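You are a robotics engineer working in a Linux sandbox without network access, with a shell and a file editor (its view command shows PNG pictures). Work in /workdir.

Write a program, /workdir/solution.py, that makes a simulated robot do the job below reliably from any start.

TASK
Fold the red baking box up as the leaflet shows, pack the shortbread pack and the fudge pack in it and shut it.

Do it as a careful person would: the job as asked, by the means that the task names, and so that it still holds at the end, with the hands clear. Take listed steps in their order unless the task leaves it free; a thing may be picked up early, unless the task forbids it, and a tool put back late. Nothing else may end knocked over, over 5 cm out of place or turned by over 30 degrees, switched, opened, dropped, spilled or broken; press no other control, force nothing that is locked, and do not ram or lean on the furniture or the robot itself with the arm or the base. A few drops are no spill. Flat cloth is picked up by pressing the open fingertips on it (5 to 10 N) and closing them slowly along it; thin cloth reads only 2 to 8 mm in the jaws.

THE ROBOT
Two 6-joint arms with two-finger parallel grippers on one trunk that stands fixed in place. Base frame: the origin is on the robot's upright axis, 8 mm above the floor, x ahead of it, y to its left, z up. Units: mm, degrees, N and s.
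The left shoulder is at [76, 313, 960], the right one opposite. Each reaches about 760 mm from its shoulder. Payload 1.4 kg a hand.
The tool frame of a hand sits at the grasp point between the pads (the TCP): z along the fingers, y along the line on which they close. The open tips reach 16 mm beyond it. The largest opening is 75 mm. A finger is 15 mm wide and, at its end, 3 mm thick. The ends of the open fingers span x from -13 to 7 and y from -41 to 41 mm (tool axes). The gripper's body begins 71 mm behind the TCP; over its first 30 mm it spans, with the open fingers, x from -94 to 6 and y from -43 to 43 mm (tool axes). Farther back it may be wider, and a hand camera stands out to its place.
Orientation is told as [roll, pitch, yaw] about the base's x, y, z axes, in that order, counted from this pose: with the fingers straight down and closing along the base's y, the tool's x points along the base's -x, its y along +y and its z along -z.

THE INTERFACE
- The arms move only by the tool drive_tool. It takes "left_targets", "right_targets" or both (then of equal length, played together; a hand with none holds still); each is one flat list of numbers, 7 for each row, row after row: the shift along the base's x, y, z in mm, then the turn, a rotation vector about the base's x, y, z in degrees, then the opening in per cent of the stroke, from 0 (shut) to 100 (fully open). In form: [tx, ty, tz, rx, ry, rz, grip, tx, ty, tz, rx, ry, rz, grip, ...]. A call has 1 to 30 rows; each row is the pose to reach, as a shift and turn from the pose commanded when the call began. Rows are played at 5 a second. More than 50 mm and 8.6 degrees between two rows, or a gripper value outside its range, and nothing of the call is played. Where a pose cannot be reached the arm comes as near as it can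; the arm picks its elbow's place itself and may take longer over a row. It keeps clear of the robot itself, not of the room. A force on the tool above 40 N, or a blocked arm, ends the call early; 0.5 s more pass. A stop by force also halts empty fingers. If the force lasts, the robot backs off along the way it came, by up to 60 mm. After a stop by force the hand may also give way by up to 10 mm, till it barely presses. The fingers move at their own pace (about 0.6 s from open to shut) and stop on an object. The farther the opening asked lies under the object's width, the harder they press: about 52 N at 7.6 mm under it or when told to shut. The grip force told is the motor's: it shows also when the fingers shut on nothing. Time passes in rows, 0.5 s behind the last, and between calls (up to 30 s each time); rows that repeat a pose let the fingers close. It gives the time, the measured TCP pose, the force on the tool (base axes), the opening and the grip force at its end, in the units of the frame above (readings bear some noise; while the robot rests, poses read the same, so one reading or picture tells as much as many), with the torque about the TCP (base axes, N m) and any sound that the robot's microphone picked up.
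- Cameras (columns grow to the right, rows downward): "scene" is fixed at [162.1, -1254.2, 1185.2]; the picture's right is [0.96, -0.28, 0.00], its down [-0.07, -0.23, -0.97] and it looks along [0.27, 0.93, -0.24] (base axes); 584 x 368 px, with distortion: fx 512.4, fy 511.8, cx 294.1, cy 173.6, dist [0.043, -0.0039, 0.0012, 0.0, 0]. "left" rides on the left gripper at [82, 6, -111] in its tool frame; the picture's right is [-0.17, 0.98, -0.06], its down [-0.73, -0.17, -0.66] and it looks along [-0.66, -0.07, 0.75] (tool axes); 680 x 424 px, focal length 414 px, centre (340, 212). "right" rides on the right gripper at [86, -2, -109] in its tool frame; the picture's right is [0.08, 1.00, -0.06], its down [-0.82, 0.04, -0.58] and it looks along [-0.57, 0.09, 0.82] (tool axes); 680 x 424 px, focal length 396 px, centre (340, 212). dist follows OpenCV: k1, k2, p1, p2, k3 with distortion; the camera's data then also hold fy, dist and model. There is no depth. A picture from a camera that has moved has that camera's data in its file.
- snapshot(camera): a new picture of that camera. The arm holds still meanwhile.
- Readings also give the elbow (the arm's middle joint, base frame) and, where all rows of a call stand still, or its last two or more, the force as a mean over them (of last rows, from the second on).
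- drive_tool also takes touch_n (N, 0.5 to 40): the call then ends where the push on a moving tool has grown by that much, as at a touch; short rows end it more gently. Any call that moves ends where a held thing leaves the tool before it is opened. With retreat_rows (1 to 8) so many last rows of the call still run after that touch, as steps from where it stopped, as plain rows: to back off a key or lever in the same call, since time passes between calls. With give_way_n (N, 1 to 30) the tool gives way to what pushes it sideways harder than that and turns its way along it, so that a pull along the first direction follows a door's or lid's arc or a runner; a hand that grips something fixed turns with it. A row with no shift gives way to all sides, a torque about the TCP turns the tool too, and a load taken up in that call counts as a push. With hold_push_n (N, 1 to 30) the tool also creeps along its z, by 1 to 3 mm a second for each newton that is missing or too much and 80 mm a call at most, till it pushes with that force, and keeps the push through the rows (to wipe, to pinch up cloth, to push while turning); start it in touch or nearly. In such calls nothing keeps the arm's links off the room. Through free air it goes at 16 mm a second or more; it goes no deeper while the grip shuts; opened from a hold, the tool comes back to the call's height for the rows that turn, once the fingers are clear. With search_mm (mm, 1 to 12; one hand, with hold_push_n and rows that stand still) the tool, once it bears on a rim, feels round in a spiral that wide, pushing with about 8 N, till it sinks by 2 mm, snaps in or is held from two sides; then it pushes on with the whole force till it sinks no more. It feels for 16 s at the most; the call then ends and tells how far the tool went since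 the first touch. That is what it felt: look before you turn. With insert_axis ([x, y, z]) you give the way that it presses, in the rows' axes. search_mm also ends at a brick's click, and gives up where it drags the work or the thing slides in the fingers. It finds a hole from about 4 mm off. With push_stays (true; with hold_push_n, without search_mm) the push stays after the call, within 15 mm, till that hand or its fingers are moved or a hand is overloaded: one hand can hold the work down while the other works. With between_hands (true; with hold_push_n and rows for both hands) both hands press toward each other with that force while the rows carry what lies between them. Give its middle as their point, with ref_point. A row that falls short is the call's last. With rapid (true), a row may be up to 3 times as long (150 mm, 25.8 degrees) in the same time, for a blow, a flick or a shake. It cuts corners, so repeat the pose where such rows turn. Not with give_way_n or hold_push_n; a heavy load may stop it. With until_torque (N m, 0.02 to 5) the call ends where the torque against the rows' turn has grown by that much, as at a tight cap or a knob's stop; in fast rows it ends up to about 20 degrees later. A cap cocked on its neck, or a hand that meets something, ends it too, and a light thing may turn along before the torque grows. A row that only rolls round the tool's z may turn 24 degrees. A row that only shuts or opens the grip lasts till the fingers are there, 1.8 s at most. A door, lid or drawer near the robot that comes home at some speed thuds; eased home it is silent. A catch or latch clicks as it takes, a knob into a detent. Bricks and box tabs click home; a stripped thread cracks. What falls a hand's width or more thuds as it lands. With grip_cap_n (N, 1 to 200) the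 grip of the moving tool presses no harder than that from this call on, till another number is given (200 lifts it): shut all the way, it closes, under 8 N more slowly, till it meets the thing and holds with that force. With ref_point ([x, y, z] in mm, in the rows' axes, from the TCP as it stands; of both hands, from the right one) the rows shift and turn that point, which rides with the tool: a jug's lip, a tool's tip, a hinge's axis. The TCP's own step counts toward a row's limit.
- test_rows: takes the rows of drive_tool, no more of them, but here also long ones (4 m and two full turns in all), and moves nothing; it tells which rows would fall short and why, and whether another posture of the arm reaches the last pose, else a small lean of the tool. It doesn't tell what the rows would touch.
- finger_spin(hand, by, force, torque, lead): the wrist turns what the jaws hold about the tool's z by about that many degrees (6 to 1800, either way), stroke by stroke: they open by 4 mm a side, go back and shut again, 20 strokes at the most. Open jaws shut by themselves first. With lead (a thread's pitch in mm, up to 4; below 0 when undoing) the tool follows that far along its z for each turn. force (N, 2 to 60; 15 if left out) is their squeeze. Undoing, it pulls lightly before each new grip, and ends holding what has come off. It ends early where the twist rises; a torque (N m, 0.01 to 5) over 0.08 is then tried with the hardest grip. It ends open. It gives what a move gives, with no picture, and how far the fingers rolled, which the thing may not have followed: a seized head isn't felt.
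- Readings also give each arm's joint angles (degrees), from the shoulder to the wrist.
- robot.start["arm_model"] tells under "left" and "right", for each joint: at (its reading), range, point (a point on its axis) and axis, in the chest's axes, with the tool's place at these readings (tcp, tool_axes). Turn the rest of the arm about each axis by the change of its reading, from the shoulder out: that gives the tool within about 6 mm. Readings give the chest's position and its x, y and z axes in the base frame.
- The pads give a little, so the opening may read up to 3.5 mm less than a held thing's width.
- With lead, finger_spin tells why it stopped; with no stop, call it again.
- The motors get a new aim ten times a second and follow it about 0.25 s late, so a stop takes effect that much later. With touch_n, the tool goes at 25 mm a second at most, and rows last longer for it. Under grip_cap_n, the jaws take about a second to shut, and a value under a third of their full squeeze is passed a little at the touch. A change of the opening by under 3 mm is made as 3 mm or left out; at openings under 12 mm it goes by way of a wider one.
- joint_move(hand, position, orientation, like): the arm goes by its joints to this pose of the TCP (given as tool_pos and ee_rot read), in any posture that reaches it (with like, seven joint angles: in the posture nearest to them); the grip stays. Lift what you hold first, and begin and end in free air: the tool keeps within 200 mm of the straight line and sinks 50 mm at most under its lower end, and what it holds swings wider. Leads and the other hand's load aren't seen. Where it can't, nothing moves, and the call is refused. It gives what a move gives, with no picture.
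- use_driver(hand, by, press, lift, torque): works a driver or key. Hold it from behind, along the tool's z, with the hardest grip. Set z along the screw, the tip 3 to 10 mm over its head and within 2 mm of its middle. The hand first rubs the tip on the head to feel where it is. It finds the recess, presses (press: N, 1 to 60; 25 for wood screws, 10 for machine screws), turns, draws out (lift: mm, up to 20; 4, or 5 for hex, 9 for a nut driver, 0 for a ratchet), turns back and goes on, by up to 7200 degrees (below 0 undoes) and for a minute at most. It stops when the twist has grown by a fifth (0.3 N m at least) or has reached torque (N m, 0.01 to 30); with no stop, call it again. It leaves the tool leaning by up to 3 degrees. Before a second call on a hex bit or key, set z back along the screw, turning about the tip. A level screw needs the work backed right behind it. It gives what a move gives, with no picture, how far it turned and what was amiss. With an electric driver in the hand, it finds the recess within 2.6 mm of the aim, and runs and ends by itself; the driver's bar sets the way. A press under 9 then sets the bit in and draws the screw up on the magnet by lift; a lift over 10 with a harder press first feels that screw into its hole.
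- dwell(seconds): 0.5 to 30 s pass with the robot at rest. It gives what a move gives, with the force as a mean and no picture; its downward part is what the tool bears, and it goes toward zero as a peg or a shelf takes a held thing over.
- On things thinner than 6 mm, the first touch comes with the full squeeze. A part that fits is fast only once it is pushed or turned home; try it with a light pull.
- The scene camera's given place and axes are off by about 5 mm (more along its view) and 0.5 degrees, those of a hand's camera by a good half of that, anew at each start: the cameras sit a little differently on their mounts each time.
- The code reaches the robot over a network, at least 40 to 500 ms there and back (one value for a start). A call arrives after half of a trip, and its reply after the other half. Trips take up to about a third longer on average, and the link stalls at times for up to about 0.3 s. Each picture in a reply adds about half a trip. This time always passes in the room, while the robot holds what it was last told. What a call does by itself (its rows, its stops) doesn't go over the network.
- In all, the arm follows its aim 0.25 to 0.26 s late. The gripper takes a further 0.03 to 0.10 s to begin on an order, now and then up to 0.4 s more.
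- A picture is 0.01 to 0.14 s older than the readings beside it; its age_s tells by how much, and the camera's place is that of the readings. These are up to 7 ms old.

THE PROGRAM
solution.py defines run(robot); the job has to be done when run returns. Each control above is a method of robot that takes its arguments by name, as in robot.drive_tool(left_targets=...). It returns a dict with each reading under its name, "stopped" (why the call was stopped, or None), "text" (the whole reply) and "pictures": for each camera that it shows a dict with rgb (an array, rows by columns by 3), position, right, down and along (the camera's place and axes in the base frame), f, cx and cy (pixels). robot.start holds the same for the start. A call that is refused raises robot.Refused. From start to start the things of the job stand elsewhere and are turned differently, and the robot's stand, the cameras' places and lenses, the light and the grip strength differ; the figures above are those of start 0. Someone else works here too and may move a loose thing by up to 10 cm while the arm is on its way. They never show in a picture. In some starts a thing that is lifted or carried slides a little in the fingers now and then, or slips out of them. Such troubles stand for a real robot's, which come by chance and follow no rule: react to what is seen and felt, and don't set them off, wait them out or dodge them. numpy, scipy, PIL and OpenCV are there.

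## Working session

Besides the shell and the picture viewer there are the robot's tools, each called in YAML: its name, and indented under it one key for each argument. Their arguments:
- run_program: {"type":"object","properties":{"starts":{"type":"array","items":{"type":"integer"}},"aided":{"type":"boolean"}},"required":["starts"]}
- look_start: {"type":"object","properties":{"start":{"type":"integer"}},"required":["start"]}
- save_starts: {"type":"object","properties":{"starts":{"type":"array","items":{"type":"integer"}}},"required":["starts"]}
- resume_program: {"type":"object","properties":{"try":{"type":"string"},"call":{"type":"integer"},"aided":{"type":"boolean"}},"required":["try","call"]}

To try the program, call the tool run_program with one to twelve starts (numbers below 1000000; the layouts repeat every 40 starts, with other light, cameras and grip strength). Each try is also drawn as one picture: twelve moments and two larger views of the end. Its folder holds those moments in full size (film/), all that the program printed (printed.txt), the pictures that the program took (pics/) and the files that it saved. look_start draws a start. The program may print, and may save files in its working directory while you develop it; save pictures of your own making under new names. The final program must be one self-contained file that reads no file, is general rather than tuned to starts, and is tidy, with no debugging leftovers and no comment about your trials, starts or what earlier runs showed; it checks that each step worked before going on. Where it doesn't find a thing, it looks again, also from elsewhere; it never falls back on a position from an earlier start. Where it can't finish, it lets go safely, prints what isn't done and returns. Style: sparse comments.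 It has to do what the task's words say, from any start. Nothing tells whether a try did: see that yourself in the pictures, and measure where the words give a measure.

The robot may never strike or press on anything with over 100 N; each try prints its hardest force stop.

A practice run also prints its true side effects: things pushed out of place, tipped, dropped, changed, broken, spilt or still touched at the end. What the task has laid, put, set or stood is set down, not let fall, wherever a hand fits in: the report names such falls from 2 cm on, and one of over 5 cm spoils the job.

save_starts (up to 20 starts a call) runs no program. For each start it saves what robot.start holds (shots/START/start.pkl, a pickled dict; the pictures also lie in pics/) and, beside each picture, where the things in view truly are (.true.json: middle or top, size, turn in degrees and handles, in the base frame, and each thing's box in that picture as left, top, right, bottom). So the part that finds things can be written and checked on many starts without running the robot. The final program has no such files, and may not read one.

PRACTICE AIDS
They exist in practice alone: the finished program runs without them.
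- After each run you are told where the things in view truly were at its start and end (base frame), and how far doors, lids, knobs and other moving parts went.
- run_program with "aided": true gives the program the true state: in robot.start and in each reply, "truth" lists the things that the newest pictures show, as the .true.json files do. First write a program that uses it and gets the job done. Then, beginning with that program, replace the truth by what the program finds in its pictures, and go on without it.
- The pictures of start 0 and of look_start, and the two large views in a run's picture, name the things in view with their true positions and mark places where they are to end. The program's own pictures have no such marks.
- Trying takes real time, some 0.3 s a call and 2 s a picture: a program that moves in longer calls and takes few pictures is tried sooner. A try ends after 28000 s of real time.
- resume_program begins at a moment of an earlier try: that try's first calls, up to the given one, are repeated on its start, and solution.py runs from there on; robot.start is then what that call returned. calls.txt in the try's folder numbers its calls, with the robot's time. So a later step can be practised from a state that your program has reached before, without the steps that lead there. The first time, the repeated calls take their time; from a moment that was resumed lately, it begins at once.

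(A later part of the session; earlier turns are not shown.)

View /workdir/dev/a.png

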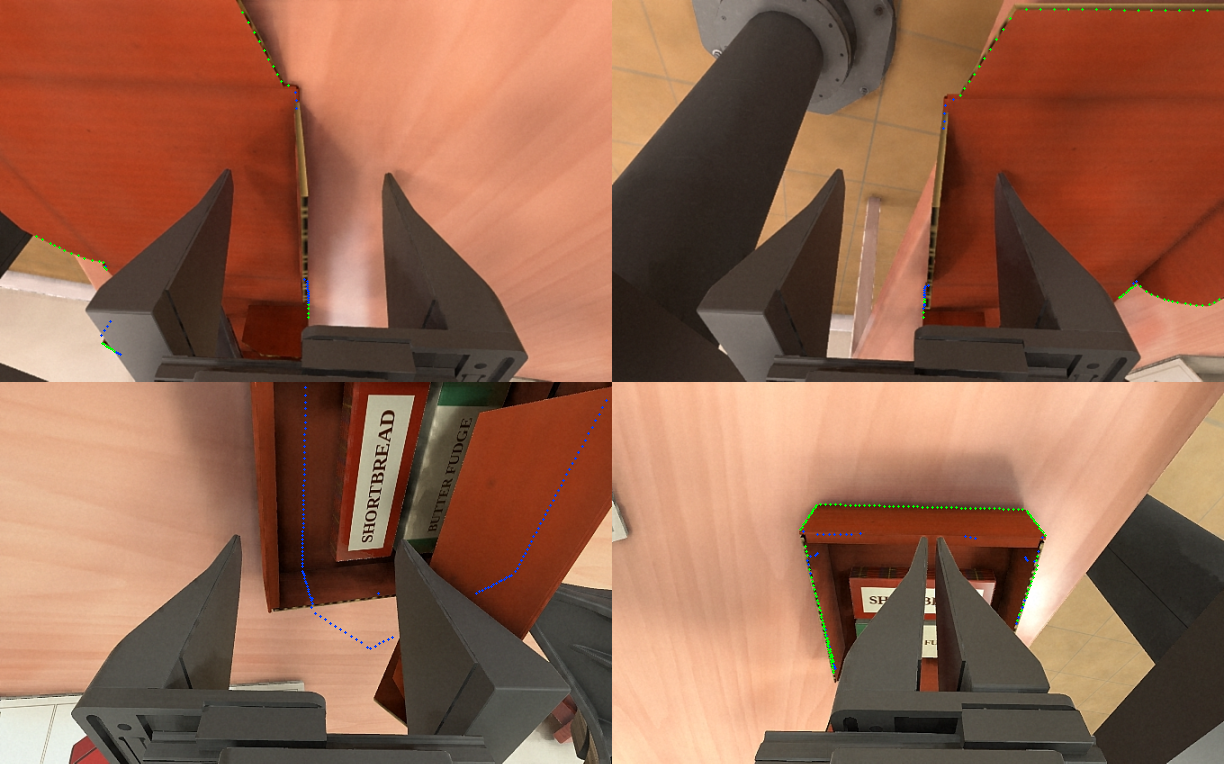

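```bash
cd /workdir && wc -l src/*.py && cat src/j_fold.py
```

```text
  100 src/a_math.py
  135 src/b_box.py
  139 src/c_camera.py
  165 src/d_track.py
  210 src/e_arms.py
   30 src/f_room.py
  101 src/g_things.py
  157 src/h_work.py
  300 src/i_packs.py
  410 src/j_fold.py
 1747 total


# ---------------------------------------------------------------- folding

PINCH_TILTS = (-1.7, -1.1, -2.3, -1.7, -2.9, -.5, -2., -3.6)
LIFTED = 16


def panel_length(name):
    _, point, out, outline = PANELS[name]
    return ((np.array(outline) - point) @ out).max() - 3 * (name == 'inner')


class Folder(Packer):
    def across(self, hand, name):
        """The plane across a crease that lies on the table, facing its panel's free edge."""
        _, point, out, _ = PANELS[name]
        middle, out = np.array([*point, 0.]), np.array([*out, 0.])
        blade = self.away if out[1] else Y if hand == self.front_hand else -Y
        return Plane(self.tracker, middle - blade * (50 if 'side' in name else 28 if 'wing' in name else 0), out, blade, 12)

    def pinch(self, hand, name, attempt, rolls=(33, 30, 27, 24)):
        """Pinches a panel's edge against a finger pressed behind its crease and rolls it up; True if it is lifted, or a wing creased."""
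        at, arm, length = self.across(hand, name), self.arms[hand], panel_length(name)
        tilt, floor, wide = PINCH_TILTS[attempt % len(PINCH_TILTS)], HALF_CARD + 1.1, 74
        foot = start = length + 4 - wide
        if arm.halted or np.linalg.norm(at.fingertip(arm, -1) - [foot, floor + 10, 0]) > 20:
            self.approach(hand, at(foot, 80, tilt, wide, -1), *[name] * (attempt > 0))
        self.move(hand, at(foot, floor + 10, tilt, wide, -1))
        if not self.look(hand, name):
            self.withdraw(hand)
            return False
        if self.angle(name) > LIFTED and 'wing' not in name:
            return True
        self.move(hand, at(foot, floor + 5, tilt, wide, -1))
        self.settle(hand, 2, 2, 0)
        self.move(hand, *(at(foot, floor, tilt, wide, -1, push, press) for push, press in ((0, 0), (0, 4), (-4, 23))), step=6)
        self.feel(hand, -at.leading, floor)
        arm.extra = np.zeros(6)
        foot, _, aside = at.fingertip(arm, -1)
        self.move(hand, at(foot, floor, tilt, wide, -1, -4, 23, aside))
        span = at.fingertip(arm) - at.fingertip(arm, -1)
        trim = np.clip(tilt - atan2(span[1], span[0]), -1.5, 1.5)

        def rolled(roll):
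            chord = -foot * cos(roll) + np.sqrt(length ** 2 - (foot * sin(roll)) ** 2)
            return at(foot, floor, roll + trim, chord, -1, -4.5, 23, aside, tighter=25)
        top = next((roll for roll in rolls if self.room(hand, rolled(roll)) > 0), rolls[-1])
        self.move(hand, *[rolled(tilt)] * 3, rolled(tilt + 4), rolled(top), step=7, grip_cap_n=13)
        # Short of 60 degrees from the jaws' line, the edge would jam on the pad instead of sliding.
        if 'wing' in name and self.angle(name) > 22 and arm.width + foot * cos(top) < length * cos(60) and not arm.halted:
            self.move(hand, rolled(top).but(width=18, tighter=0), step=2, grip_cap_n=UNCAPPED)
            self.flatten(hand, at, top)
            return True
        came = arm.squeeze > 4
        foot = at.fingertip(arm, -1)[0]
        self.move(hand, at(foot, floor, top, wide, -1, 0, 10, aside), at(foot, floor + 12, top, wide, -1, aside=aside),
                  at(start, floor + 12, 0, wide, -1), grip_cap_n=UNCAPPED)
        self.tracker.expect(name, self.angle(name) + 19 * came, 5)
        return came and 'wing' not in name and not arm.halted

    def flatten(self, hand, at, roll):
        """Takes the trailing finger out from under a squeezed wing, while the leading one presses the wing flat."""
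        ahead, up, aside = at.fingertip(self.arms[hand])
        self.move(hand, at(ahead, up, roll, 18, 1, -6, 17, aside), at(ahead - 5, up - 3, 4, 45, 1, -5, 17, aside), step=3)
        self.move(hand, at(ahead - 7, 5, -3, 45, 1, -2.5, 20, aside), step=4)
        self.move(hand, at(ahead - 5, 12, 0, 45, 1, -2, 3), at(0, 30, 0, 50), at(24, 32, 0, 60), at(24, 80, 0, 60))

    def bend(self, hand, name, top, moment, press):
        """Pushes a lifted panel over to the angle top and presses it there, since the card springs back by nearly half.

        The trailing finger hooks over the free edge, so that the leading one cannot slide down the panel."""
        at, length = self.across(hand, name), panel_length(name)
        lever, begin = length - 10, np.clip(self.angle(name) - 4, 18, 80)
        at.origin[2] = max(at.place(self.tracker.box.crease(name)[0])[1] - 3, 0)

        def on(angle, force):
            width = np.interp(angle, (55, 90, 120), (60, 24, 13))
            if angle < 90:
                return at(length * cos(angle) + HALF_CARD, length * sin(angle) - 9, 0, width, 1, -force, -.2 * force * cos(angle))
            return at(lever * cos(angle) + HALF_CARD * sin(angle), lever * sin(angle) - 3 * cos(angle), 0, width, 1, -force * sin(angle), -force * cos(angle))
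        if at.fingertip(self.arms[hand])[1] > 40:
            self.approach(hand, at(length * cos(begin) + 10, 80, 0, STROKE))
            self.move(hand, at(length * cos(begin) + 10, length * sin(begin) - 9, 0, 70))
        elif begin < 55:
            self.move(hand, at(length + 5, length * sin(begin) - 9, 0, 72), step=6)
        if begin < 55:
            self.move(hand, on(begin, 0), on(begin + 12, 2), on(55, moment / length), on(65, moment / length), step=6)
            self.settle(hand, 3, 1)
        for angles in ((80, 90, 102), (112, 122), (135,)):
            if angles[0] <= top:
                self.move(hand, *(on(min(angle, top), moment / lever * np.clip((angle - begin) / 60, 0, 1)) for angle in angles), step=5)
                self.settle(hand, 3, 3)
        if top > 135:
            self.move(hand, on(min(top, 155), moment / lever), on(top, moment / lever), step=4)
        if press:
            self.move(hand, on(top, 0).but(force=at(0, 0, push=-14 * sin(top), press=press).force))
        self.arms[hand].extra = np.zeros(6)
        self.move(hand, *(on(angle, 2.5) for angle in (160, 135) if angle < top), at(0, length - 8, 0, 30), at(24, length - 8, 0, 60), at(24, 80, 0, 60))

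    def fold_up(self, hand, name, enough, bends, lookout, hold):
        """Raises a lying panel till it rests at enough degrees; bends holds top, moment, press and the rest angle that they give."""
        done = []

        def attempt(k):
            hold()
            if self.angle(name) < LIFTED and not self.pinch(hand, name, k):
                return False
            *recipe, rest = bends[min(len(done), len(bends) - 1)]
            self.bend(hand, name, *recipe)
            ears = [ear for ear in CREASES if PANELS[ear][0] == name]
            for crease in (name, *ears):
                self.tracker.expect(crease, rest if crease == name else -24, 10)
            if lookout:
                self.inspect(hand, lookout, name)
            else:
                self.approach(hand, self.across(hand, name)(24, 80, 0, 60), name)
            if self.angle(name) > rest - 25:
                done.append(k)
            return self.angle(name) > enough - 1.5 * (len(done) - 1)
        self.insist(attempt, 16, f'the {name} does not stand up')

    def hold_base(self, hand, press=24.):
        y, facing, roll = (72, -Y, 28) if hand == self.lid_hand else (-20, Y, 20)
        if self.angle('left back ear') > 45:
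            y = min(y, 42)
        self.hold_in_place(hand, self.plane(-15, y, facing), HALF_CARD, roll, 0, press)

    def hold_back(self):
        self.hold_in_place(self.front_hand, self.plane(0, 80, Y, 10), 2.5, 0, 70)

    def hold_in_place(self, *hold):
        for _ in range(3):
            self.hold(*hold)
            if self.in_place(22, 8):
                return
            self.rest(*HANDS)
            self.arrange()
        raise Unfinished('the box does not stay in its place')

    def fold_sides(self):
        for name in ('right side', 'left side'):
            self.fold_up(self.front_hand, name, 83, ((153, 195, 25, 86), (156, 195, 28, 88)), -115, lambda: self.hold_base(self.lid_hand))

    def turn_ear(self, hand, name):
        """Sweeps an ear in with the shut fingers, then squeezes it against its wall."""
        _, (x, y), _, _ = PANELS[name]
        plane = Plane(self.tracker, (0, 0), -np.sign(x) * X, -np.sign(y) * Y, 38)

        def at(x, y, z, width, roll=0, finger=1, push=0., nudge=0.):
            return plane(-x, z, roll, width, finger, push, aside=-y, nudge=nudge)
        self.approach(hand, at(50, 126, 80, STROKE))
        self.move(hand, at(114, 62, 66, 0, 2), at(110, 62, 14, 0, 6))
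        self.move(hand, at(106, 95, 12, 0, 8), at(92, 120, 12, 0, 15, 1, 1), at(74, 120, 12, 0, 15, 1, 1.5), at(61, 112, 12, 0, 15, 1, 1, .6),
                  at(56, 100, 12, 0, 15, 1, .3, 1), step=5)
        self.move(hand, at(58, 101, 18, 20), at(58, 101, 18, 62), at(56, 82, 18, 62, 0, 1, 0, 1), at(63, 66, 18, 52, 0, 1, -.5, 1), step=5)
        self.move(hand, *(at(88.5, 58, 18, width, 0, -1) for width in (26, 9, 9)), step=4)
        self.move(hand, at(88.5, 56, 18, STROKE, 0, -1), step=6)
        self.move(hand, at(100, 56, 18, STROKE, 0, -1), at(100, 50, 80, STROKE, 0, -1))
        self.tracker.expect(name, 92, 6)

    def turn_ears(self, end):
        hand, lookout, press = (self.lid_hand, 115, 18) if end == 'back' else (self.front_hand, -115, 24)
        ears = [f'right {end} ear', f'left {end} ear']

        def attempt(k):
            self.hold_base(OTHER[hand], press)
            for ear in ears:
                if self.angle(ear) < (87.5 - k if k else 70):
                    self.turn_ear(hand, ear)
            self.inspect(hand, lookout, *ears)
            return min(map(self.angle, ears)) >= 86.5 - k
        self.insist(attempt, 6, f'the {end} ears do not stay in')

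    def fold_ears(self):
        self.turn_ears('back')
        self.turn_ears('front')

    def raise_front(self, hand, at):
        """Gets under the inner wall's lifted edge and swings it up together with the front wall."""
        def under(angle, radius):
            return at(-radius * cos(angle) - 3 * sin(angle), radius * sin(angle), 42 - angle / 5, 0, 1, 2 * sin(angle) + .5 * cos(angle), -2.6 * cos(angle))
        if at.fingertip(self.arms[hand])[1] > 40:
            self.approach(hand, at(-115, 110, 42, STROKE))
        self.move(hand, at(-115, 30, 42))
        self.move(hand, at(-115, 4, 42), at(-113, .5, 42, press=2), at(-91, .5, 42, push=1.5, press=1), step=5)
        self.move(hand, *(under(angle, np.interp(angle, (10, 60), (89, 78))) for angle in (10, 20, 30, 45, 60, 75)), under(99, 82), step=8)
        for name, angle in (('front', 87), ('rim', 12), ('inner', 17)):
            self.tracker.expect(name, angle, 8)

    def roll_in(self, hand, at, again):
        """Rolls the rim and the inner wall over the ears, while the trailing finger backs the front wall."""
        def over(angle, radius=34., roll=22):
            ahead = radius * sin(angle) - 3 * cos(angle)
            return at(ahead + 2.6, 48 + radius * cos(angle), roll, ahead + .7 * roll, 1, 5 * cos(angle + 15), 5 * sin(angle + 15))
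        if again:
            self.approach(hand, at(-42, 75, 35, 60, -1))
            self.move(hand, at(-42, 30, 35, 55, -1), at(-25, 30, 35, 55, -1, 1), at(-2, 30, 35, 52, -1, 5.5), step=6)
        else:
            self.move(hand, over(30, 31), over(45, 31), over(60, 31), over(75, 32), step=4)
        self.move(hand, over(90), over(105), over(120), over(135, roll=10), step=4)
        self.move(hand, at(25.6, 20, 0, 29, 1, -1, 5), step=4)
        self.move(hand, *[at(19.6, 18, 0, 19, press=4)] * 2, grip_cap_n=15)
        self.move(hand, at(25.6, 9, 0, 28, press=3), step=4)
        for cap in (20, 30, 40, UNCAPPED):
            if self.arms[hand].width > 12:
                self.move(hand, *[at(4, 8)] * 3, step=30, grip_cap_n=cap)
        # The tabs find their slots only under a light squeeze, with the inner finger drawing them down.
        for cap in (25, 15, 9):
            self.move(hand, *[at(4, 7, -6, press=8)] * 3, grip_cap_n=cap)
        self.move(hand, at(21.6, 16, 0, 36), at(21.6, 66, 0, 36), grip_cap_n=UNCAPPED)
        for name, angle in (('front', 90), ('rim', 80), ('inner', 100), ('left side', 89), ('right side', 89)):
            self.tracker.expect(name, angle, 6)

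    def seat(self, hand):
        """Presses on the rim till both tabs have clicked home."""
        at = Plane(self.tracker, -87 * Y, X, Y)
        self.approach(hand, at(0, 85, 0, STROKE, 0))
        for x in (0, 48, -48):
            self.move(hand, at(x, 64))
            self.move(hand, *(at(x, 50, press=press) for press in (0, 3, 22)), step=4)
            self.move(hand, at(x, 50), at(x, 64), step=6)
            if self.clicks != 1:
                break
        return self.clicks >= 2

    def fold_front(self):
        hand, at = self.front_hand, self.plane(0, -91.6, Y)

        def roll(k):
            self.hold_base(self.lid_hand)
            if self.angle('front') < 30 and not self.pinch(hand, 'inner', k, (30, 27, 24)):
                return False
            self.raise_front(hand, at)
            if self.look(hand, 'front') and self.angle('front') < 45:
                self.tracker.expect('rim', 2, 5)
                self.inspect(hand, -170, 'front', 'inner')
                return False
            self.roll_in(hand, at, False)
            return True

        def lock(k):
            self.hold_base(self.lid_hand)
            if k:
                self.roll_in(hand, at, True)
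            return self.seat(hand)
        self.clicks = 0
        self.insist(roll, 14, 'the front wall cannot be raised')
        self.insist(lock, 6, 'the front wall does not lock')
        for name in ('front', 'rim', 'inner'):
            self.tracker.expect(name, 89.5, 1)

    def lift_lid(self, hand, top, end):
        """Takes the lid by its flap, lifts it till the back wall stands at the angle top, and lets go at the angle end."""
        at, back, fresh = self.plane(0, 91.6, -Y, 25), self.angle('back'), top > 80

        def grip(angle, width, depth=24., pull=0., short=0.):
            flap = max(self.angle('flap') - 10, 35 - angle) if fresh else self.angle('flap') + 2
            ahead, up, _ = at.place(self.tracker.box.folded({'back': angle, 'lid': 0, 'flap': flap}).at(0, 312.5 + depth, 0, 'flap'))
            return at(ahead - short, up, 90 - angle - flap, width, 0, -pull * cos(angle + 15), -pull * sin(angle + 15))
        self.approach(hand, grip(back, STROKE, 110), 'flap')
        short = np.clip(44 - self.angle('flap'), 0, 22)
        self.move(hand, grip(back, 40, 60, 0, short), grip(back, 36, 26, 0, short))
        self.move(hand, grip(back, 36), step=6)
        self.close_on(hand, grip(back + 2, 0), 14)
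        # The pull keeps the lid in line with the back wall till the wall's own crease has given way.
        self.move(hand, *(grip(max(angle, back), 0, pull=5 * fresh) for angle in (10, 24, 38)), step=14)
        self.move(hand, *(grip(angle, 0, pull=2.5 * fresh) for angle in np.linspace(50, top, 3)), step=16)
        self.move(hand, *(grip(angle, 0) for angle in np.linspace(top, end, 4)[1:]), step=18)
        self.move(hand, grip(end, 50), grip(end, 50, 75), grip_cap_n=UNCAPPED)
        self.tracker.expect('lid', 0, 3)

    def fold_back(self):
        """Stands the back wall up with the lid, then lays it down again to get at the wings."""
        hand, at = self.lid_hand, self.plane(0, 91.6, -Y, 8)

        def upon(angle, force):
            return at(-200 * cos(angle), 200 * sin(angle) + HALF_CARD, .3 * angle, 0, 1, -force * sin(angle), force * cos(angle))

        def attempt(k):
            self.hold_base(self.front_hand)
            if self.angle('flap') < LIFTED and not self.pinch(hand, 'flap', k):
                return False
            self.lift_lid(hand, 95, 36)
            self.tracker.expect('back', 31, 10)
            self.approach(hand, at(-165, 235, 16), 'back')
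            raised = self.angle('back') > 22
            self.move(hand, upon(55, 0), *(upon(angle, .8) for angle in (45, 30, 15, 0)), upon(0, 10), step=16)
            self.tracker.expect('back', 0, .5)
            self.tracker.expect('lid', 0, 2)
            return raised
        # An ear that stands out over the crease would wedge the wall.
        self.turn_ears('back')
        self.insist(attempt, 14, 'the back wall cannot be raised')

    def fold_wings(self):
        hand = self.lid_hand
        self.withdraw(hand)
        for name in ('right wing', 'left wing'):
            def attempt(k):
                self.hold_back()
                if not self.pinch(hand, name, k):
                    return False
                self.tracker.expect(name, 92, 10)
                self.inspect(hand, 320, name)
                return self.angle(name) > 88 - k / 2
            self.insist(attempt, 16, f'the {name} does not stand up')
        self.fold_up(hand, 'flap', 45, ((112, 185, 0, 60),), None, self.hold_back)

    def on_lid(self, at, angle, radius, roll, moment=0., width=0., finger=1, above=0.):
        return at(radius * sin(angle) - 3 * cos(angle), 48 + radius * cos(angle) + HALF_CARD * sin(angle) + above, roll, width, finger,
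                  moment / radius * cos(angle), moment / radius * sin(angle))

    def swing_lid(self, hand, at):
        def under(angle, radius=195.):
            return at(-radius * cos(angle) - 3 * sin(angle), radius * sin(angle), 50 - angle / 10, 0, 1, angle / 100 * sin(angle), -angle / 100 * cos(angle))
        self.move(hand, at(-268, 8, 50), step=18)
        self.move(hand, under(2, 212), under(10, 205), under(20), under(30))
        self.move(hand, *map(under, (45, 60, 75, 90)), step=16)
        self.move(hand, *(self.on_lid(at, angle, 148, 41 - angle / 5, 180) for angle in (15, 30, 45)), step=10)
        self.move(hand, self.on_lid(at, 60, 148, 29, 180), step=6)
        self.tracker.expect('back', 90, 2)
        self.tracker.expect('lid', 60, 4)

    def tuck(self):
        """One hand backs the box; the other stands astride the lid's front crease, curls the flap in and presses the lid home."""
        front, back, at = self.front_hand, self.lid_hand, self.plane(0, 91.6, -Y)

        def astride(lid, flap, depth, pull, press):
            box = self.tracker.box.folded({'back': 88, 'lid': lid, 'flap': flap})
            rear = at.place(box.at(0, 267.5, -HALF_CARD, 'lid'))
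            span = at.place(box.at(0, 312.5 + depth, -HALF_CARD, 'flap')) - rear
            return at(*rear[:2], atan2(span[1], span[0]), np.linalg.norm(span), -1, -pull, press)
        self.move(back, self.on_lid(at, 69, 105, 40, 180), step=8)
        self.tracker.expect('lid', 71, 4)
        self.move(front, at(232, 130, -20, 74), self.on_lid(at, 70, 141, -20, 0, 74, -1, 40))
        self.look(front)
        self.move(front, self.on_lid(at, 70, 141, -20, 90, 74, -1), step=6)
        self.move(back, self.on_lid(at, 55, 100, 40), at(-33, 70, 20), at(-20, 20, 5), at(-12, 8, 5))
        self.move(back, at(-12, -HALF_CARD, 5), at(-12, -HALF_CARD, 5, push=2, press=16), step=4)
        self.move(front, *(astride(72, flap, 28, pull, 1.4) for flap, pull in ((40, 0), (60, 0), (80, 1.5), (95, 2.5), (108, 3))), step=4)
        self.settle(front, 2.5)
        self.move(front, astride(82, 108, 28, 3, 2), step=4)
        self.arms[front].extra = np.zeros(6)
        self.move(front, astride(84, 95, 18, 1, 2), astride(86, 80, 6, 0, 2), step=4)
        self.move(front, self.on_lid(at, 89, 128, 8, 200, 45, -1), step=4)
        self.settle(front, 2, 3, 10)
        self.move(front, self.on_lid(at, 89, 128, 8, 0, 45, -1), self.on_lid(at, 90, 150, -10, 0, STROKE, -1, 90))
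        self.move(back, at(-12, -HALF_CARD, 5), at(-24, 10, 15), at(-80, 110, 20))
        for name, angle in (('back', 88), ('lid', 90), ('flap', 89)):
            self.tracker.expect(name, angle, 3)

    def shut(self):
        hand, at, rim = self.lid_hand, self.plane(0, 91.6, -Y, 8), self.plane(0, -88, Y)

        def swing(k):
            self.hold(self.front_hand, rim, 51, 30, 0, 10)
            if self.angle('back') < 3.5 or not k:
                self.lift_lid(hand, 66, 20)
            self.approach(hand, at(-280, 140, 42, STROKE), 'back')
            if self.angle('back') < 3.5:
                return False
            self.swing_lid(hand, at)
            self.move(self.front_hand, rim(0, 51, 30), rim(-50, 71, 30))
            return True

        def tuck(k):
            if k:
                self.go(hand, self.on_lid(at, 30, 120, 40))
                self.move(hand, self.on_lid(at, 50, 110, 40, 100))
                self.go(self.front_hand, at(232, 130, -20, 74))
            self.tuck()
            self.inspect(self.front_hand, -125, 'lid')
            return self.angle('back') + self.angle('lid') > 170
        self.rest(hand)
        self.insist(swing, 5, 'the lid cannot be lifted')
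        self.insist(tuck, 3, 'the lid does not stay shut')

    def pack(self):
        self.rest(*HANDS)
        self.tracker.unsettle(3, 1.5)
        self.tracker.expect('back', 1, 2)
        for kind, y in zip(sorted(PACKS, key=lambda kind: self.locate(kind).place[1] * self.away[0]), (-29, 39)):
            self.pack_in(kind, y)

    def let_go(self):
        """Sets down a pack that is still held and takes both hands clear."""
        for hand, arm in self.arms.items():
            if self.holds_pack(hand) and arm.grip < 25:
                self.set_down(hand, arm.now().but(shift=(self.level + 6 - arm.now().point[2]) * Z))
            elif arm.squeeze > 3 and arm.width > 2:
                self.move(hand, arm.now().but(width=min(STROKE, arm.width + 25)), grip_cap_n=UNCAPPED)
        self.rest(*HANDS)


def run(robot):
    job = Folder(robot)
    steps = [('find the things', job.survey), ('make room', job.arrange), ('raise the side walls', job.fold_sides),
             ('turn the ears in', job.fold_ears), ('lock the front wall', job.fold_front), ('raise the back wall', job.fold_back),
             ('fold the wings and the flap', job.fold_wings), ('pack the box', job.pack), ('shut the lid', job.shut)]
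    try:
        while steps:
            steps[0][1]()
            steps.pop(0)
    except (Unfinished, robot.Refused) as reason:
        print(f'Stopped: {reason}. Not done: {", ".join(name for name, _ in steps)}.')
    try:
        job.let_go()
    except (Unfinished, robot.Refused) as reason:
        print(f'The hands could not be taken clear: {reason}.')
```

```bash
cd /workdir && cat src/a_math.py src/b_box.py src/h_work.py
```

```text
import cv2
import numpy as np
from scipy import ndimage
from scipy.optimize import least_squares
from scipy.spatial.transform import Rotation

HANDS = ('left', 'right')
SIDE = {'left': 1, 'right': -1}
OTHER = {'left': 'right', 'right': 'left'}
X, Y, Z = np.eye(3)
DOWN = np.diag([-1., 1., -1.])


# ---------------------------------------------------------------- geometry

def unit(v):
    v = np.asarray(v, float)
    return v / np.maximum(np.linalg.norm(v, axis=-1, keepdims=True), 1e-9)


def rot(v):
    return Rotation.from_rotvec(np.asarray(v, float), degrees=True).as_matrix()


def rotvec(R):
    return Rotation.from_matrix(R).as_rotvec(degrees=True)


def sin(a):
    return np.sin(np.radians(a))


def cos(a):
    return np.cos(np.radians(a))


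def atan2(y, x):
    return np.degrees(np.arctan2(y, x))


def wrap(a):
    return (a + 180) % 360 - 180


def spin(axis, a):
    i, j = (axis + 1) % 3, (axis + 2) % 3
    R = np.eye(3)
    R[i, i] = R[j, j] = cos(a)
    R[j, i] = sin(a)
    R[i, j] = -R[j, i]
    return R


def from_rpy(rpy):
    return Rotation.from_euler('xyz', rpy, degrees=True).as_matrix() @ DOWN


def to_rpy(R):
    return Rotation.from_matrix(R @ DOWN).as_euler('xyz', degrees=True)


# ---------------------------------------------------------------- arm kinematics

LOW = np.array([-148., -88, 16, -88, 2, -118])
HIGH = np.array([148., 118, 175, 88, 178, 118])


def shoulder(hand):
    return np.array([60., 300 * SIDE[hand], 960])


def forward(hand, q):
    """Tool position and axes, then the axis and a point of every joint."""
    s = SIDE[hand]
    p, R, axes, points = shoulder(hand), np.eye(3), [], []
    for link, axis, angle in (((0, 0, 0), 2, -s * q[0]), ((20, 0, 0), 1, q[1]), ((0, 0, 264), 1, q[2] - 90),
                              ((245, 0, 60), 1, q[3] - 90), ((0, 0, -74), 0, s * (q[4] - 90)), ((0, 0, 0), 2, s * q[5])):
        p = p + R @ link
        axes.append(R[:, axis])
        points.append(p)
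        R = R @ spin(axis, angle)
    R = R @ DOWN
    return p + R @ [44, 0, 166.3], R, np.array(axes) * [[-s], [1], [1], [1], [s], [s]], np.array(points)


def inverse(hand, p, R):
    """Joint angles for tool poses, and their margin to the limits (below 0: out of reach)."""
    s = SIDE[hand]
    t, x = R[..., 2], R[..., 0]
    w = p - 166.3 * t - 44 * x - shoulder(hand)
    az = atan2(w[..., 1], w[..., 0])
    (tu, tn), (xu, xn) = ((v[..., 0] * cos(az) + v[..., 1] * sin(az), v[..., 1] * cos(az) - v[..., 0] * sin(az)) for v in (t, x))
    pitch, lean = atan2(tu, t[..., 2]) % 360, atan2(tn, np.hypot(tu, t[..., 2]))
    r, z = np.hypot(w[..., 0], w[..., 1]) - 74 * sin(pitch) - 20, w[..., 2] - 74 * cos(pitch)
    span = np.hypot(r, z)
    bend = np.degrees(np.arccos(np.clip((span ** 2 - 264 ** 2 - 252.24 ** 2) / (2 * 264 * 252.24), -1, 1)))
    q2, q3 = atan2(r, z) - atan2(252.24 * sin(bend), 264 + 252.24 * cos(bend)), bend + 13.76
    roll = atan2((xu * sin(pitch) + x[..., 2] * cos(pitch)) * sin(lean) - xn * cos(lean), xu * cos(pitch) - x[..., 2] * sin(pitch))
    q = np.stack([-s * az, q2, q3, pitch - q2 - q3, 90 + s * lean, s * roll], -1)
    return q, np.minimum(np.minimum(q - LOW, HIGH - q).min(-1), (516.2 - span) / 2)


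# ---------------------------------------------------------------- the box

def both_halves(half):
    return half + [(-x, y) for x, y in half[::-1]]


def blank_panels():
    """name: parent, a point of the crease, the way out across it, outline. The lid lies toward +y."""
    panels = {
        'base': (None, None, None, both_halves([(86.5, -91.6), (86.5, 91.6)])),
        'front': ('base', (0, -91.6), (0, -1), both_halves([(87.8, -139.6), (87.8, -91.6)])),
        'rim': ('front', (0, -139.6), (0, -1), both_halves([(84, -146.5), (84, -139.6)])),
        'inner': ('rim', (0, -146.5), (0, -1), both_halves([(30, -190.8), (32, -193.8), (65, -193.8), (67, -190.8), (80.9, -190.8), (83.6, -146.5)])),
        'back': ('base', (0, 91.6), (0, 1), both_halves([(86.4, 91.6), (86.4, 139.7)])),
        'lid': ('back', (0, 139.7), (0, 1), both_halves([(82, 139.7), (82, 312.5)])),
        'flap': ('lid', (0, 312.5), (0, 1), both_halves([(77.3, 312.5), (65.4, 352.2)]))}
    for s, side in ((-1, 'left'), (1, 'right')):
        for name, parent, point, out, outline in (
                ('side', 'base', (86.5, 0), (1, 0), [(86.5, -88.1), (134.2, -88.1), (134.2, 88.1), (86.5, 88.1)]),
                ('front ear', side + ' side', (111, -88.1), (0, -1), [(89.3, -146.6), (122.3, -146.6), (132.3, -126.8), (132.3, -88.1), (89.3, -88.1)]),
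                ('back ear', side + ' side', (111, 88.1), (0, 1), [(89.3, 88.1), (132.3, 88.1), (132.3, 124.2), (122.2, 144.2), (89.3, 144.2)]),
                ('wing', 'lid', (82, 240), (1, 0), [(82, 146), (93, 149.4), (104.4, 160.3), (113.5, 174.3), (121.7, 190.5), (121.7, 290.5), (82, 306.1)])):
            panels[f'{side} {name}'] = (parent, (s * point[0], point[1]), (s * out[0], out[1]), [(s * x, y) for x, y in outline[::s]])
    return panels


PANELS = blank_panels()
CREASES = list(PANELS)[1:]
SLOTS = [[(s * x, y) for x, y in [(31, -86), (31, -81.4), (66.5, -81.4), (66.5, -86)][::s]] for s in (-1, 1)]
HALF_CARD = 1.5


def label_blank():
    labels = np.full((2400, 1200), -1, np.int8)
    for value, outline in [(i, panel[3]) for i, panel in enumerate(PANELS.values())] + [(-1, slot) for slot in SLOTS]:
        cv2.fillPoly(labels, [np.round((np.array(outline) + [150, 220]) * 4).astype(np.int32)], value)
    return labels


LABELS = label_blank()


def panel_at(flat):
    return LABELS[np.clip((flat[..., 1] + 220) * 4 + .5, 0, 2399).astype(int), np.clip((flat[..., 0] + 150) * 4 + .5, 0, 1199).astype(int)]


def edge_samples(outline, step=4.):
    points, normals = [], []
    corners = np.c_[outline, np.zeros(len(outline))]
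    for a, b in zip(corners, np.roll(corners, -1, 0)):
        length = np.linalg.norm(b - a)
        if length > 8:
            for s in np.linspace(3, length - 3, int(length / step)):
                points.append(a + (b - a) * s / length)
                normals.append(np.cross(b - a, Z) / length)
    return np.reshape(points, (-1, 3)), np.reshape(normals, (-1, 3))


def blank_edges():
    parts = [(i, *edge_samples(panel[3])) for i, panel in enumerate(PANELS.values())] + [(0, *edge_samples(slot)) for slot in SLOTS]
    return np.concatenate([[i] * len(p) for i, p, _ in parts]), np.vstack([p for _, p, _ in parts]), np.vstack([n for _, _, n in parts])


EDGE_PANEL, EDGE_POINT, EDGE_NORMAL = blank_edges()
EDGE_CUT = panel_at(EDGE_POINT + .7 * EDGE_NORMAL) < 0


def hangs_on(name, crease):
    return name is not None and (name == crease or hangs_on(PANELS[name][0], crease))


HANGS = np.array([[hangs_on(name, crease) for crease in CREASES] for name in PANELS])


class Box:
    """The box at a pose (origin in the middle of the base's card) with given crease angles."""

    def __init__(self, origin, R, angles):
        self.origin, self.R, self.angle = np.array(origin, float), R, dict(angles)
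        self.frames = {'base': (R, self.origin)}
        for name in CREASES:
            parent, point, out, _ = PANELS[name]
            point = np.array([*point, 0.])
            fold = spin(1, -out[0] * self.angle[name]) if out[0] else spin(0, out[1] * self.angle[name])
            Rp, op = self.frames[parent]
            self.frames[name] = (Rp @ fold, op + Rp @ (point - fold @ point))

    @property
    def yaw(self):
        return atan2(self.R[1, 0], self.R[0, 0])

    def folded(self, angles):
        return Box(self.origin, self.R, {**self.angle, **angles})

    def placed(self, x, y, yaw):
        return Box([x, y, self.origin[2]], spin(2, yaw), self.angle)

    def at(self, x, y, z=0., panel='base'):
        R, o = self.frames[panel]
        return o + R @ [x, y, z]

    def crease(self, name):
        """Its middle, the way out across it in the parent's plane, and its axis."""
        parent, point, out, _ = PANELS[name]
        R = self.frames[parent][0]
        return self.at(*point, panel=parent), R @ [*out, 0], R @ [out[1], -out[0], 0]

    def first_hit(self, eye, points):
        """How far along each ray from eye to points (1: at the point) the first card face lies."""
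        nearest = np.full(len(points), np.inf)
        for i, (R, o) in enumerate(self.frames.values()):
            e, d = (eye - o) @ R, (points - eye) @ R
            t = (np.sign(e[2]) * HALF_CARD - e[2]) / np.where(abs(d[:, 2]) < 1e-6, 1e-6, d[:, 2])
            hit = (t > 0) & (panel_at(e + d * t[:, None]) == i)
            nearest = np.where(hit, np.minimum(nearest, t), nearest)
        return nearest

    def edges(self, eye):
        """Samples along the rims of the faces turned to the eye: points, outward normals, face normals."""
        R, o = (np.array(v)[EDGE_PANEL] for v in zip(*self.frames.values()))
        points = np.einsum('nij,nj->ni', R, EDGE_POINT) + o
        face = R[:, :, 2] * np.sign(((eye - points) * R[:, :, 2]).sum(1))[:, None]
        return points + HALF_CARD * face, np.einsum('nij,nj->ni', R, EDGE_NORMAL), face

    def shadow(self, eye, half, step):
        """What the box covers of its level as seen from eye, on a grid about its origin."""
        n = round(half / step)
        cover = np.zeros((2 * n + 1, 2 * n + 1), np.uint8)
        for (R, o), panel in zip(self.frames.values(), PANELS.values()):
            rays = np.array(panel[3]) @ R[:, :2].T + o - eye
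            spots = eye - self.origin + rays * (self.origin[2] - eye[2]) / np.minimum(rays[:, 2:], -20)
            cv2.fillPoly(cover, [np.round((spots[:, 1::-1] / step + n) * 8).astype(np.int32)], 1, shift=3)
        return cover


# ---------------------------------------------------------------- moving and looking about the box

def tool(blade, lean=0.):
    """Hand axes with the fingers' broad side toward a level direction, and the wrist leaning away from it."""
    across = np.cross(Z, blade)
    return rot(-lean * across) @ np.column_stack([-blade, across, -Z])


class Plane:
    """An upright plane in the box's frame in which the jaws open. Called, it gives an aim for the leading (+1) or trailing finger."""

    def __init__(self, tracker, origin, ahead, blade, lean=0.):
        self.tracker, self.origin, self.axes = tracker, np.array([*origin[:2], 0.]), np.column_stack([ahead, Z, blade])
        self.R, self.hinge = tool(blade, lean), np.cross(ahead, Z)
        self.leading = np.sign(self.R[:, 1] @ ahead)

    def __call__(self, ahead, up, roll=0., width=0., finger=1, push=0., press=0., aside=0., nudge=0., tighter=0.):
        box = self.tracker.box
        return Aim(box.at(*(self.origin + self.axes @ [ahead, up, aside])), box.R @ rot(roll * self.hinge) @ self.R, width,
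                   finger * self.leading, box.R @ self.axes @ [push, -press, nudge], tighter)

    def place(self, point):
        box = self.tracker.box
        return ((point - box.origin) @ box.R - self.origin) @ self.axes

    def fingertip(self, arm, finger=1):
        return self.place(arm.now(finger * self.leading).point)


# Places of the left hand's fingertips from which to look round, and the way that it faces.
LOOKOUTS = ((380, 190, -90), (340, 400, -75), (260, 460, -30), (350, 220, 60), (400, 340, 60), (420, 180, 40), (260, 170, 60))


class Worker(Rig):
    def __init__(self, robot):
        super().__init__(robot)
        self.away, self.front_hand, self.lid_hand, self.last_view = X, 'right', 'left', None

    @property
    def level(self):
        return self.tracker.x[PLACE[2]] - HALF_CARD

    def angle(self, crease):
        return self.tracker.x[ANGLE[crease]]

    def plane(self, x, y, ahead, lean=0.):
        return Plane(self.tracker, x * self.away + y * Y, ahead, self.away, lean)

    def room(self, hand, aim):
        """Above 0 where the hand reaches this aim with ease and keeps off the trunk."""
        margin = self.tracker.joints_for(hand, aim.tip, aim.R)[1] - 5
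        return min(margin, gap_to_trunk(hand_balls(hand, aim)) - 22) if margin > 0 else margin

    def withdraw(self, hand, height=80.):
        """Lets up, and lifts the hand straight off."""
        arm = self.arms[hand]
        arm.extra = np.zeros(6)
        slack = (arm.aim or arm.now()).but(force=np.zeros(3))
        rise = self.level + height - slack.point[2]
        if rise > 12:
            self.move(hand, slack, slack.but(shift=10 * Z), slack.but(shift=rise * Z), step=25)
        if arm.halted:
            self.realign(hand)

    def go(self, hand, aim):
        self.withdraw(hand)
        self.travel({hand: aim})

    def rest(self, *hands):
        for hand in sorted(hands, key=lambda hand: -self.arms[hand].p[2]):
            aim = Aim([350, 420 * SIDE[hand], self.level + 200], DOWN, STROKE)
            if np.linalg.norm(aim.tip - self.arms[hand].now().tip) > 20:
                self.withdraw(hand, 100)
                self.travel({hand: aim})

    def look_round(self, first=0):
        """Gives the hands' views from one lookout after the other."""
        for x, y, facing in LOOKOUTS[first:] + LOOKOUTS[:first]:
            for hand in HANDS:
                self.withdraw(hand, 130)
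            self.travel({hand: Aim([x, y * s, self.level + 235], tool(spin(2, facing * s) @ X, 5), 0) for hand, s in SIDE.items()})
            yield [self.view(hand) for hand in HANDS]

    def look(self, hand, *creases):
        """Takes a picture into the tracker and gauges these creases in it; False if it does not show the box."""
        tracker, view = self.tracker, self.view(hand)
        self.last_view = view
        tracker.unsettle(1.5, .7, 2)
        for crease in creases:
            tracker.expect(crease, self.angle(crease), 12)
        before = tracker.x.copy(), tracker.P.copy()
        found = tracker.follow(view)
        if creases:
            angles = [tracker.gauge(view, crease, np.arange(-24 * ('ear' in crease), 112, 3)) for crease in creases]
            tracker.x, tracker.P = before
            for crease, angle in zip(creases, angles):
                tracker.expect(crease, angle, 3)
            found = tracker.follow(view)
        return found > 0

    def approach(self, hand, aim, *creases):
        """Goes to an aim that is bound to the box and looks from there; seeks the box anew if it is gone."""
        for _ in range(3):
            before = self.tracker.box
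            self.go(hand, aim)
            if not self.look(hand, *creases):
                self.seek_box(hand, *creases)
            elif np.linalg.norm(self.tracker.box.origin - before.origin) < 25:
                return
            box = self.tracker.box
            aim = aim.but(point=box.at(*(aim.point - before.origin) @ before.R), R=box.R @ before.R.T @ aim.R)
        self.go(hand, aim)

    def seek_box(self, hand, *creases):
        self.withdraw(hand, 220)
        self.tracker.unsettle(15, 5, 8)
        if not any(self.look(name, *creases) for name in (hand, OTHER[hand], 'scene')):
            raise Unfinished('the box is lost from sight')

    def inspect(self, hand, y, *creases):
        """Gauges creases from above the box's middle line, facing the other hand."""
        facing = Y if hand == self.front_hand else -Y
        self.approach(hand, Plane(self.tracker, y * Y, X, facing)(0, 115, 0, 4, 0), *creases)

    def hold(self, hand, at, up=HALF_CARD, roll=0., width=0., press=24.):
        """Presses the box down at the plane's origin, unless the hand does so already."""
        arm = self.arms[hand]
        for k in range(4):
            if arm.aim and arm.aim.force[2] < -press / 2 and abs(at.fingertip(arm, 0) - [0, up, 0]).max() < 16:
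                return
            if not k:
                self.rest(*HANDS)
            self.tracker.unsettle(3, 1.5)
            self.approach(hand, at(0, max(90, up + 45), roll, STROKE, 0))
            self.move(hand, at(0, max(70, up + 25), roll, width, 0), at(0, up + 10, roll, width, 0))
            for forces in ((0, 3, 7), (press,)):
                self.move(hand, *(at(0, up, roll, width, 0, press=force) for force in forces), step=4)
                if up < 5:
                    self.feel(hand, 0, up)
        raise Unfinished('the box cannot be held down')

    def insist(self, attempt, tries, failure):
        """Repeats an attempt, which is told its number, till it reports success."""
        blocked = False
        for k in range(tries):
            try:
                for hand in HANDS * blocked:
                    self.withdraw(hand)
                blocked = False
                if attempt(k):
                    return
            except Blocked:
                blocked = True
                self.tracker.unsettle(8, 3, 10)
        raise Unfinished(failure)
```

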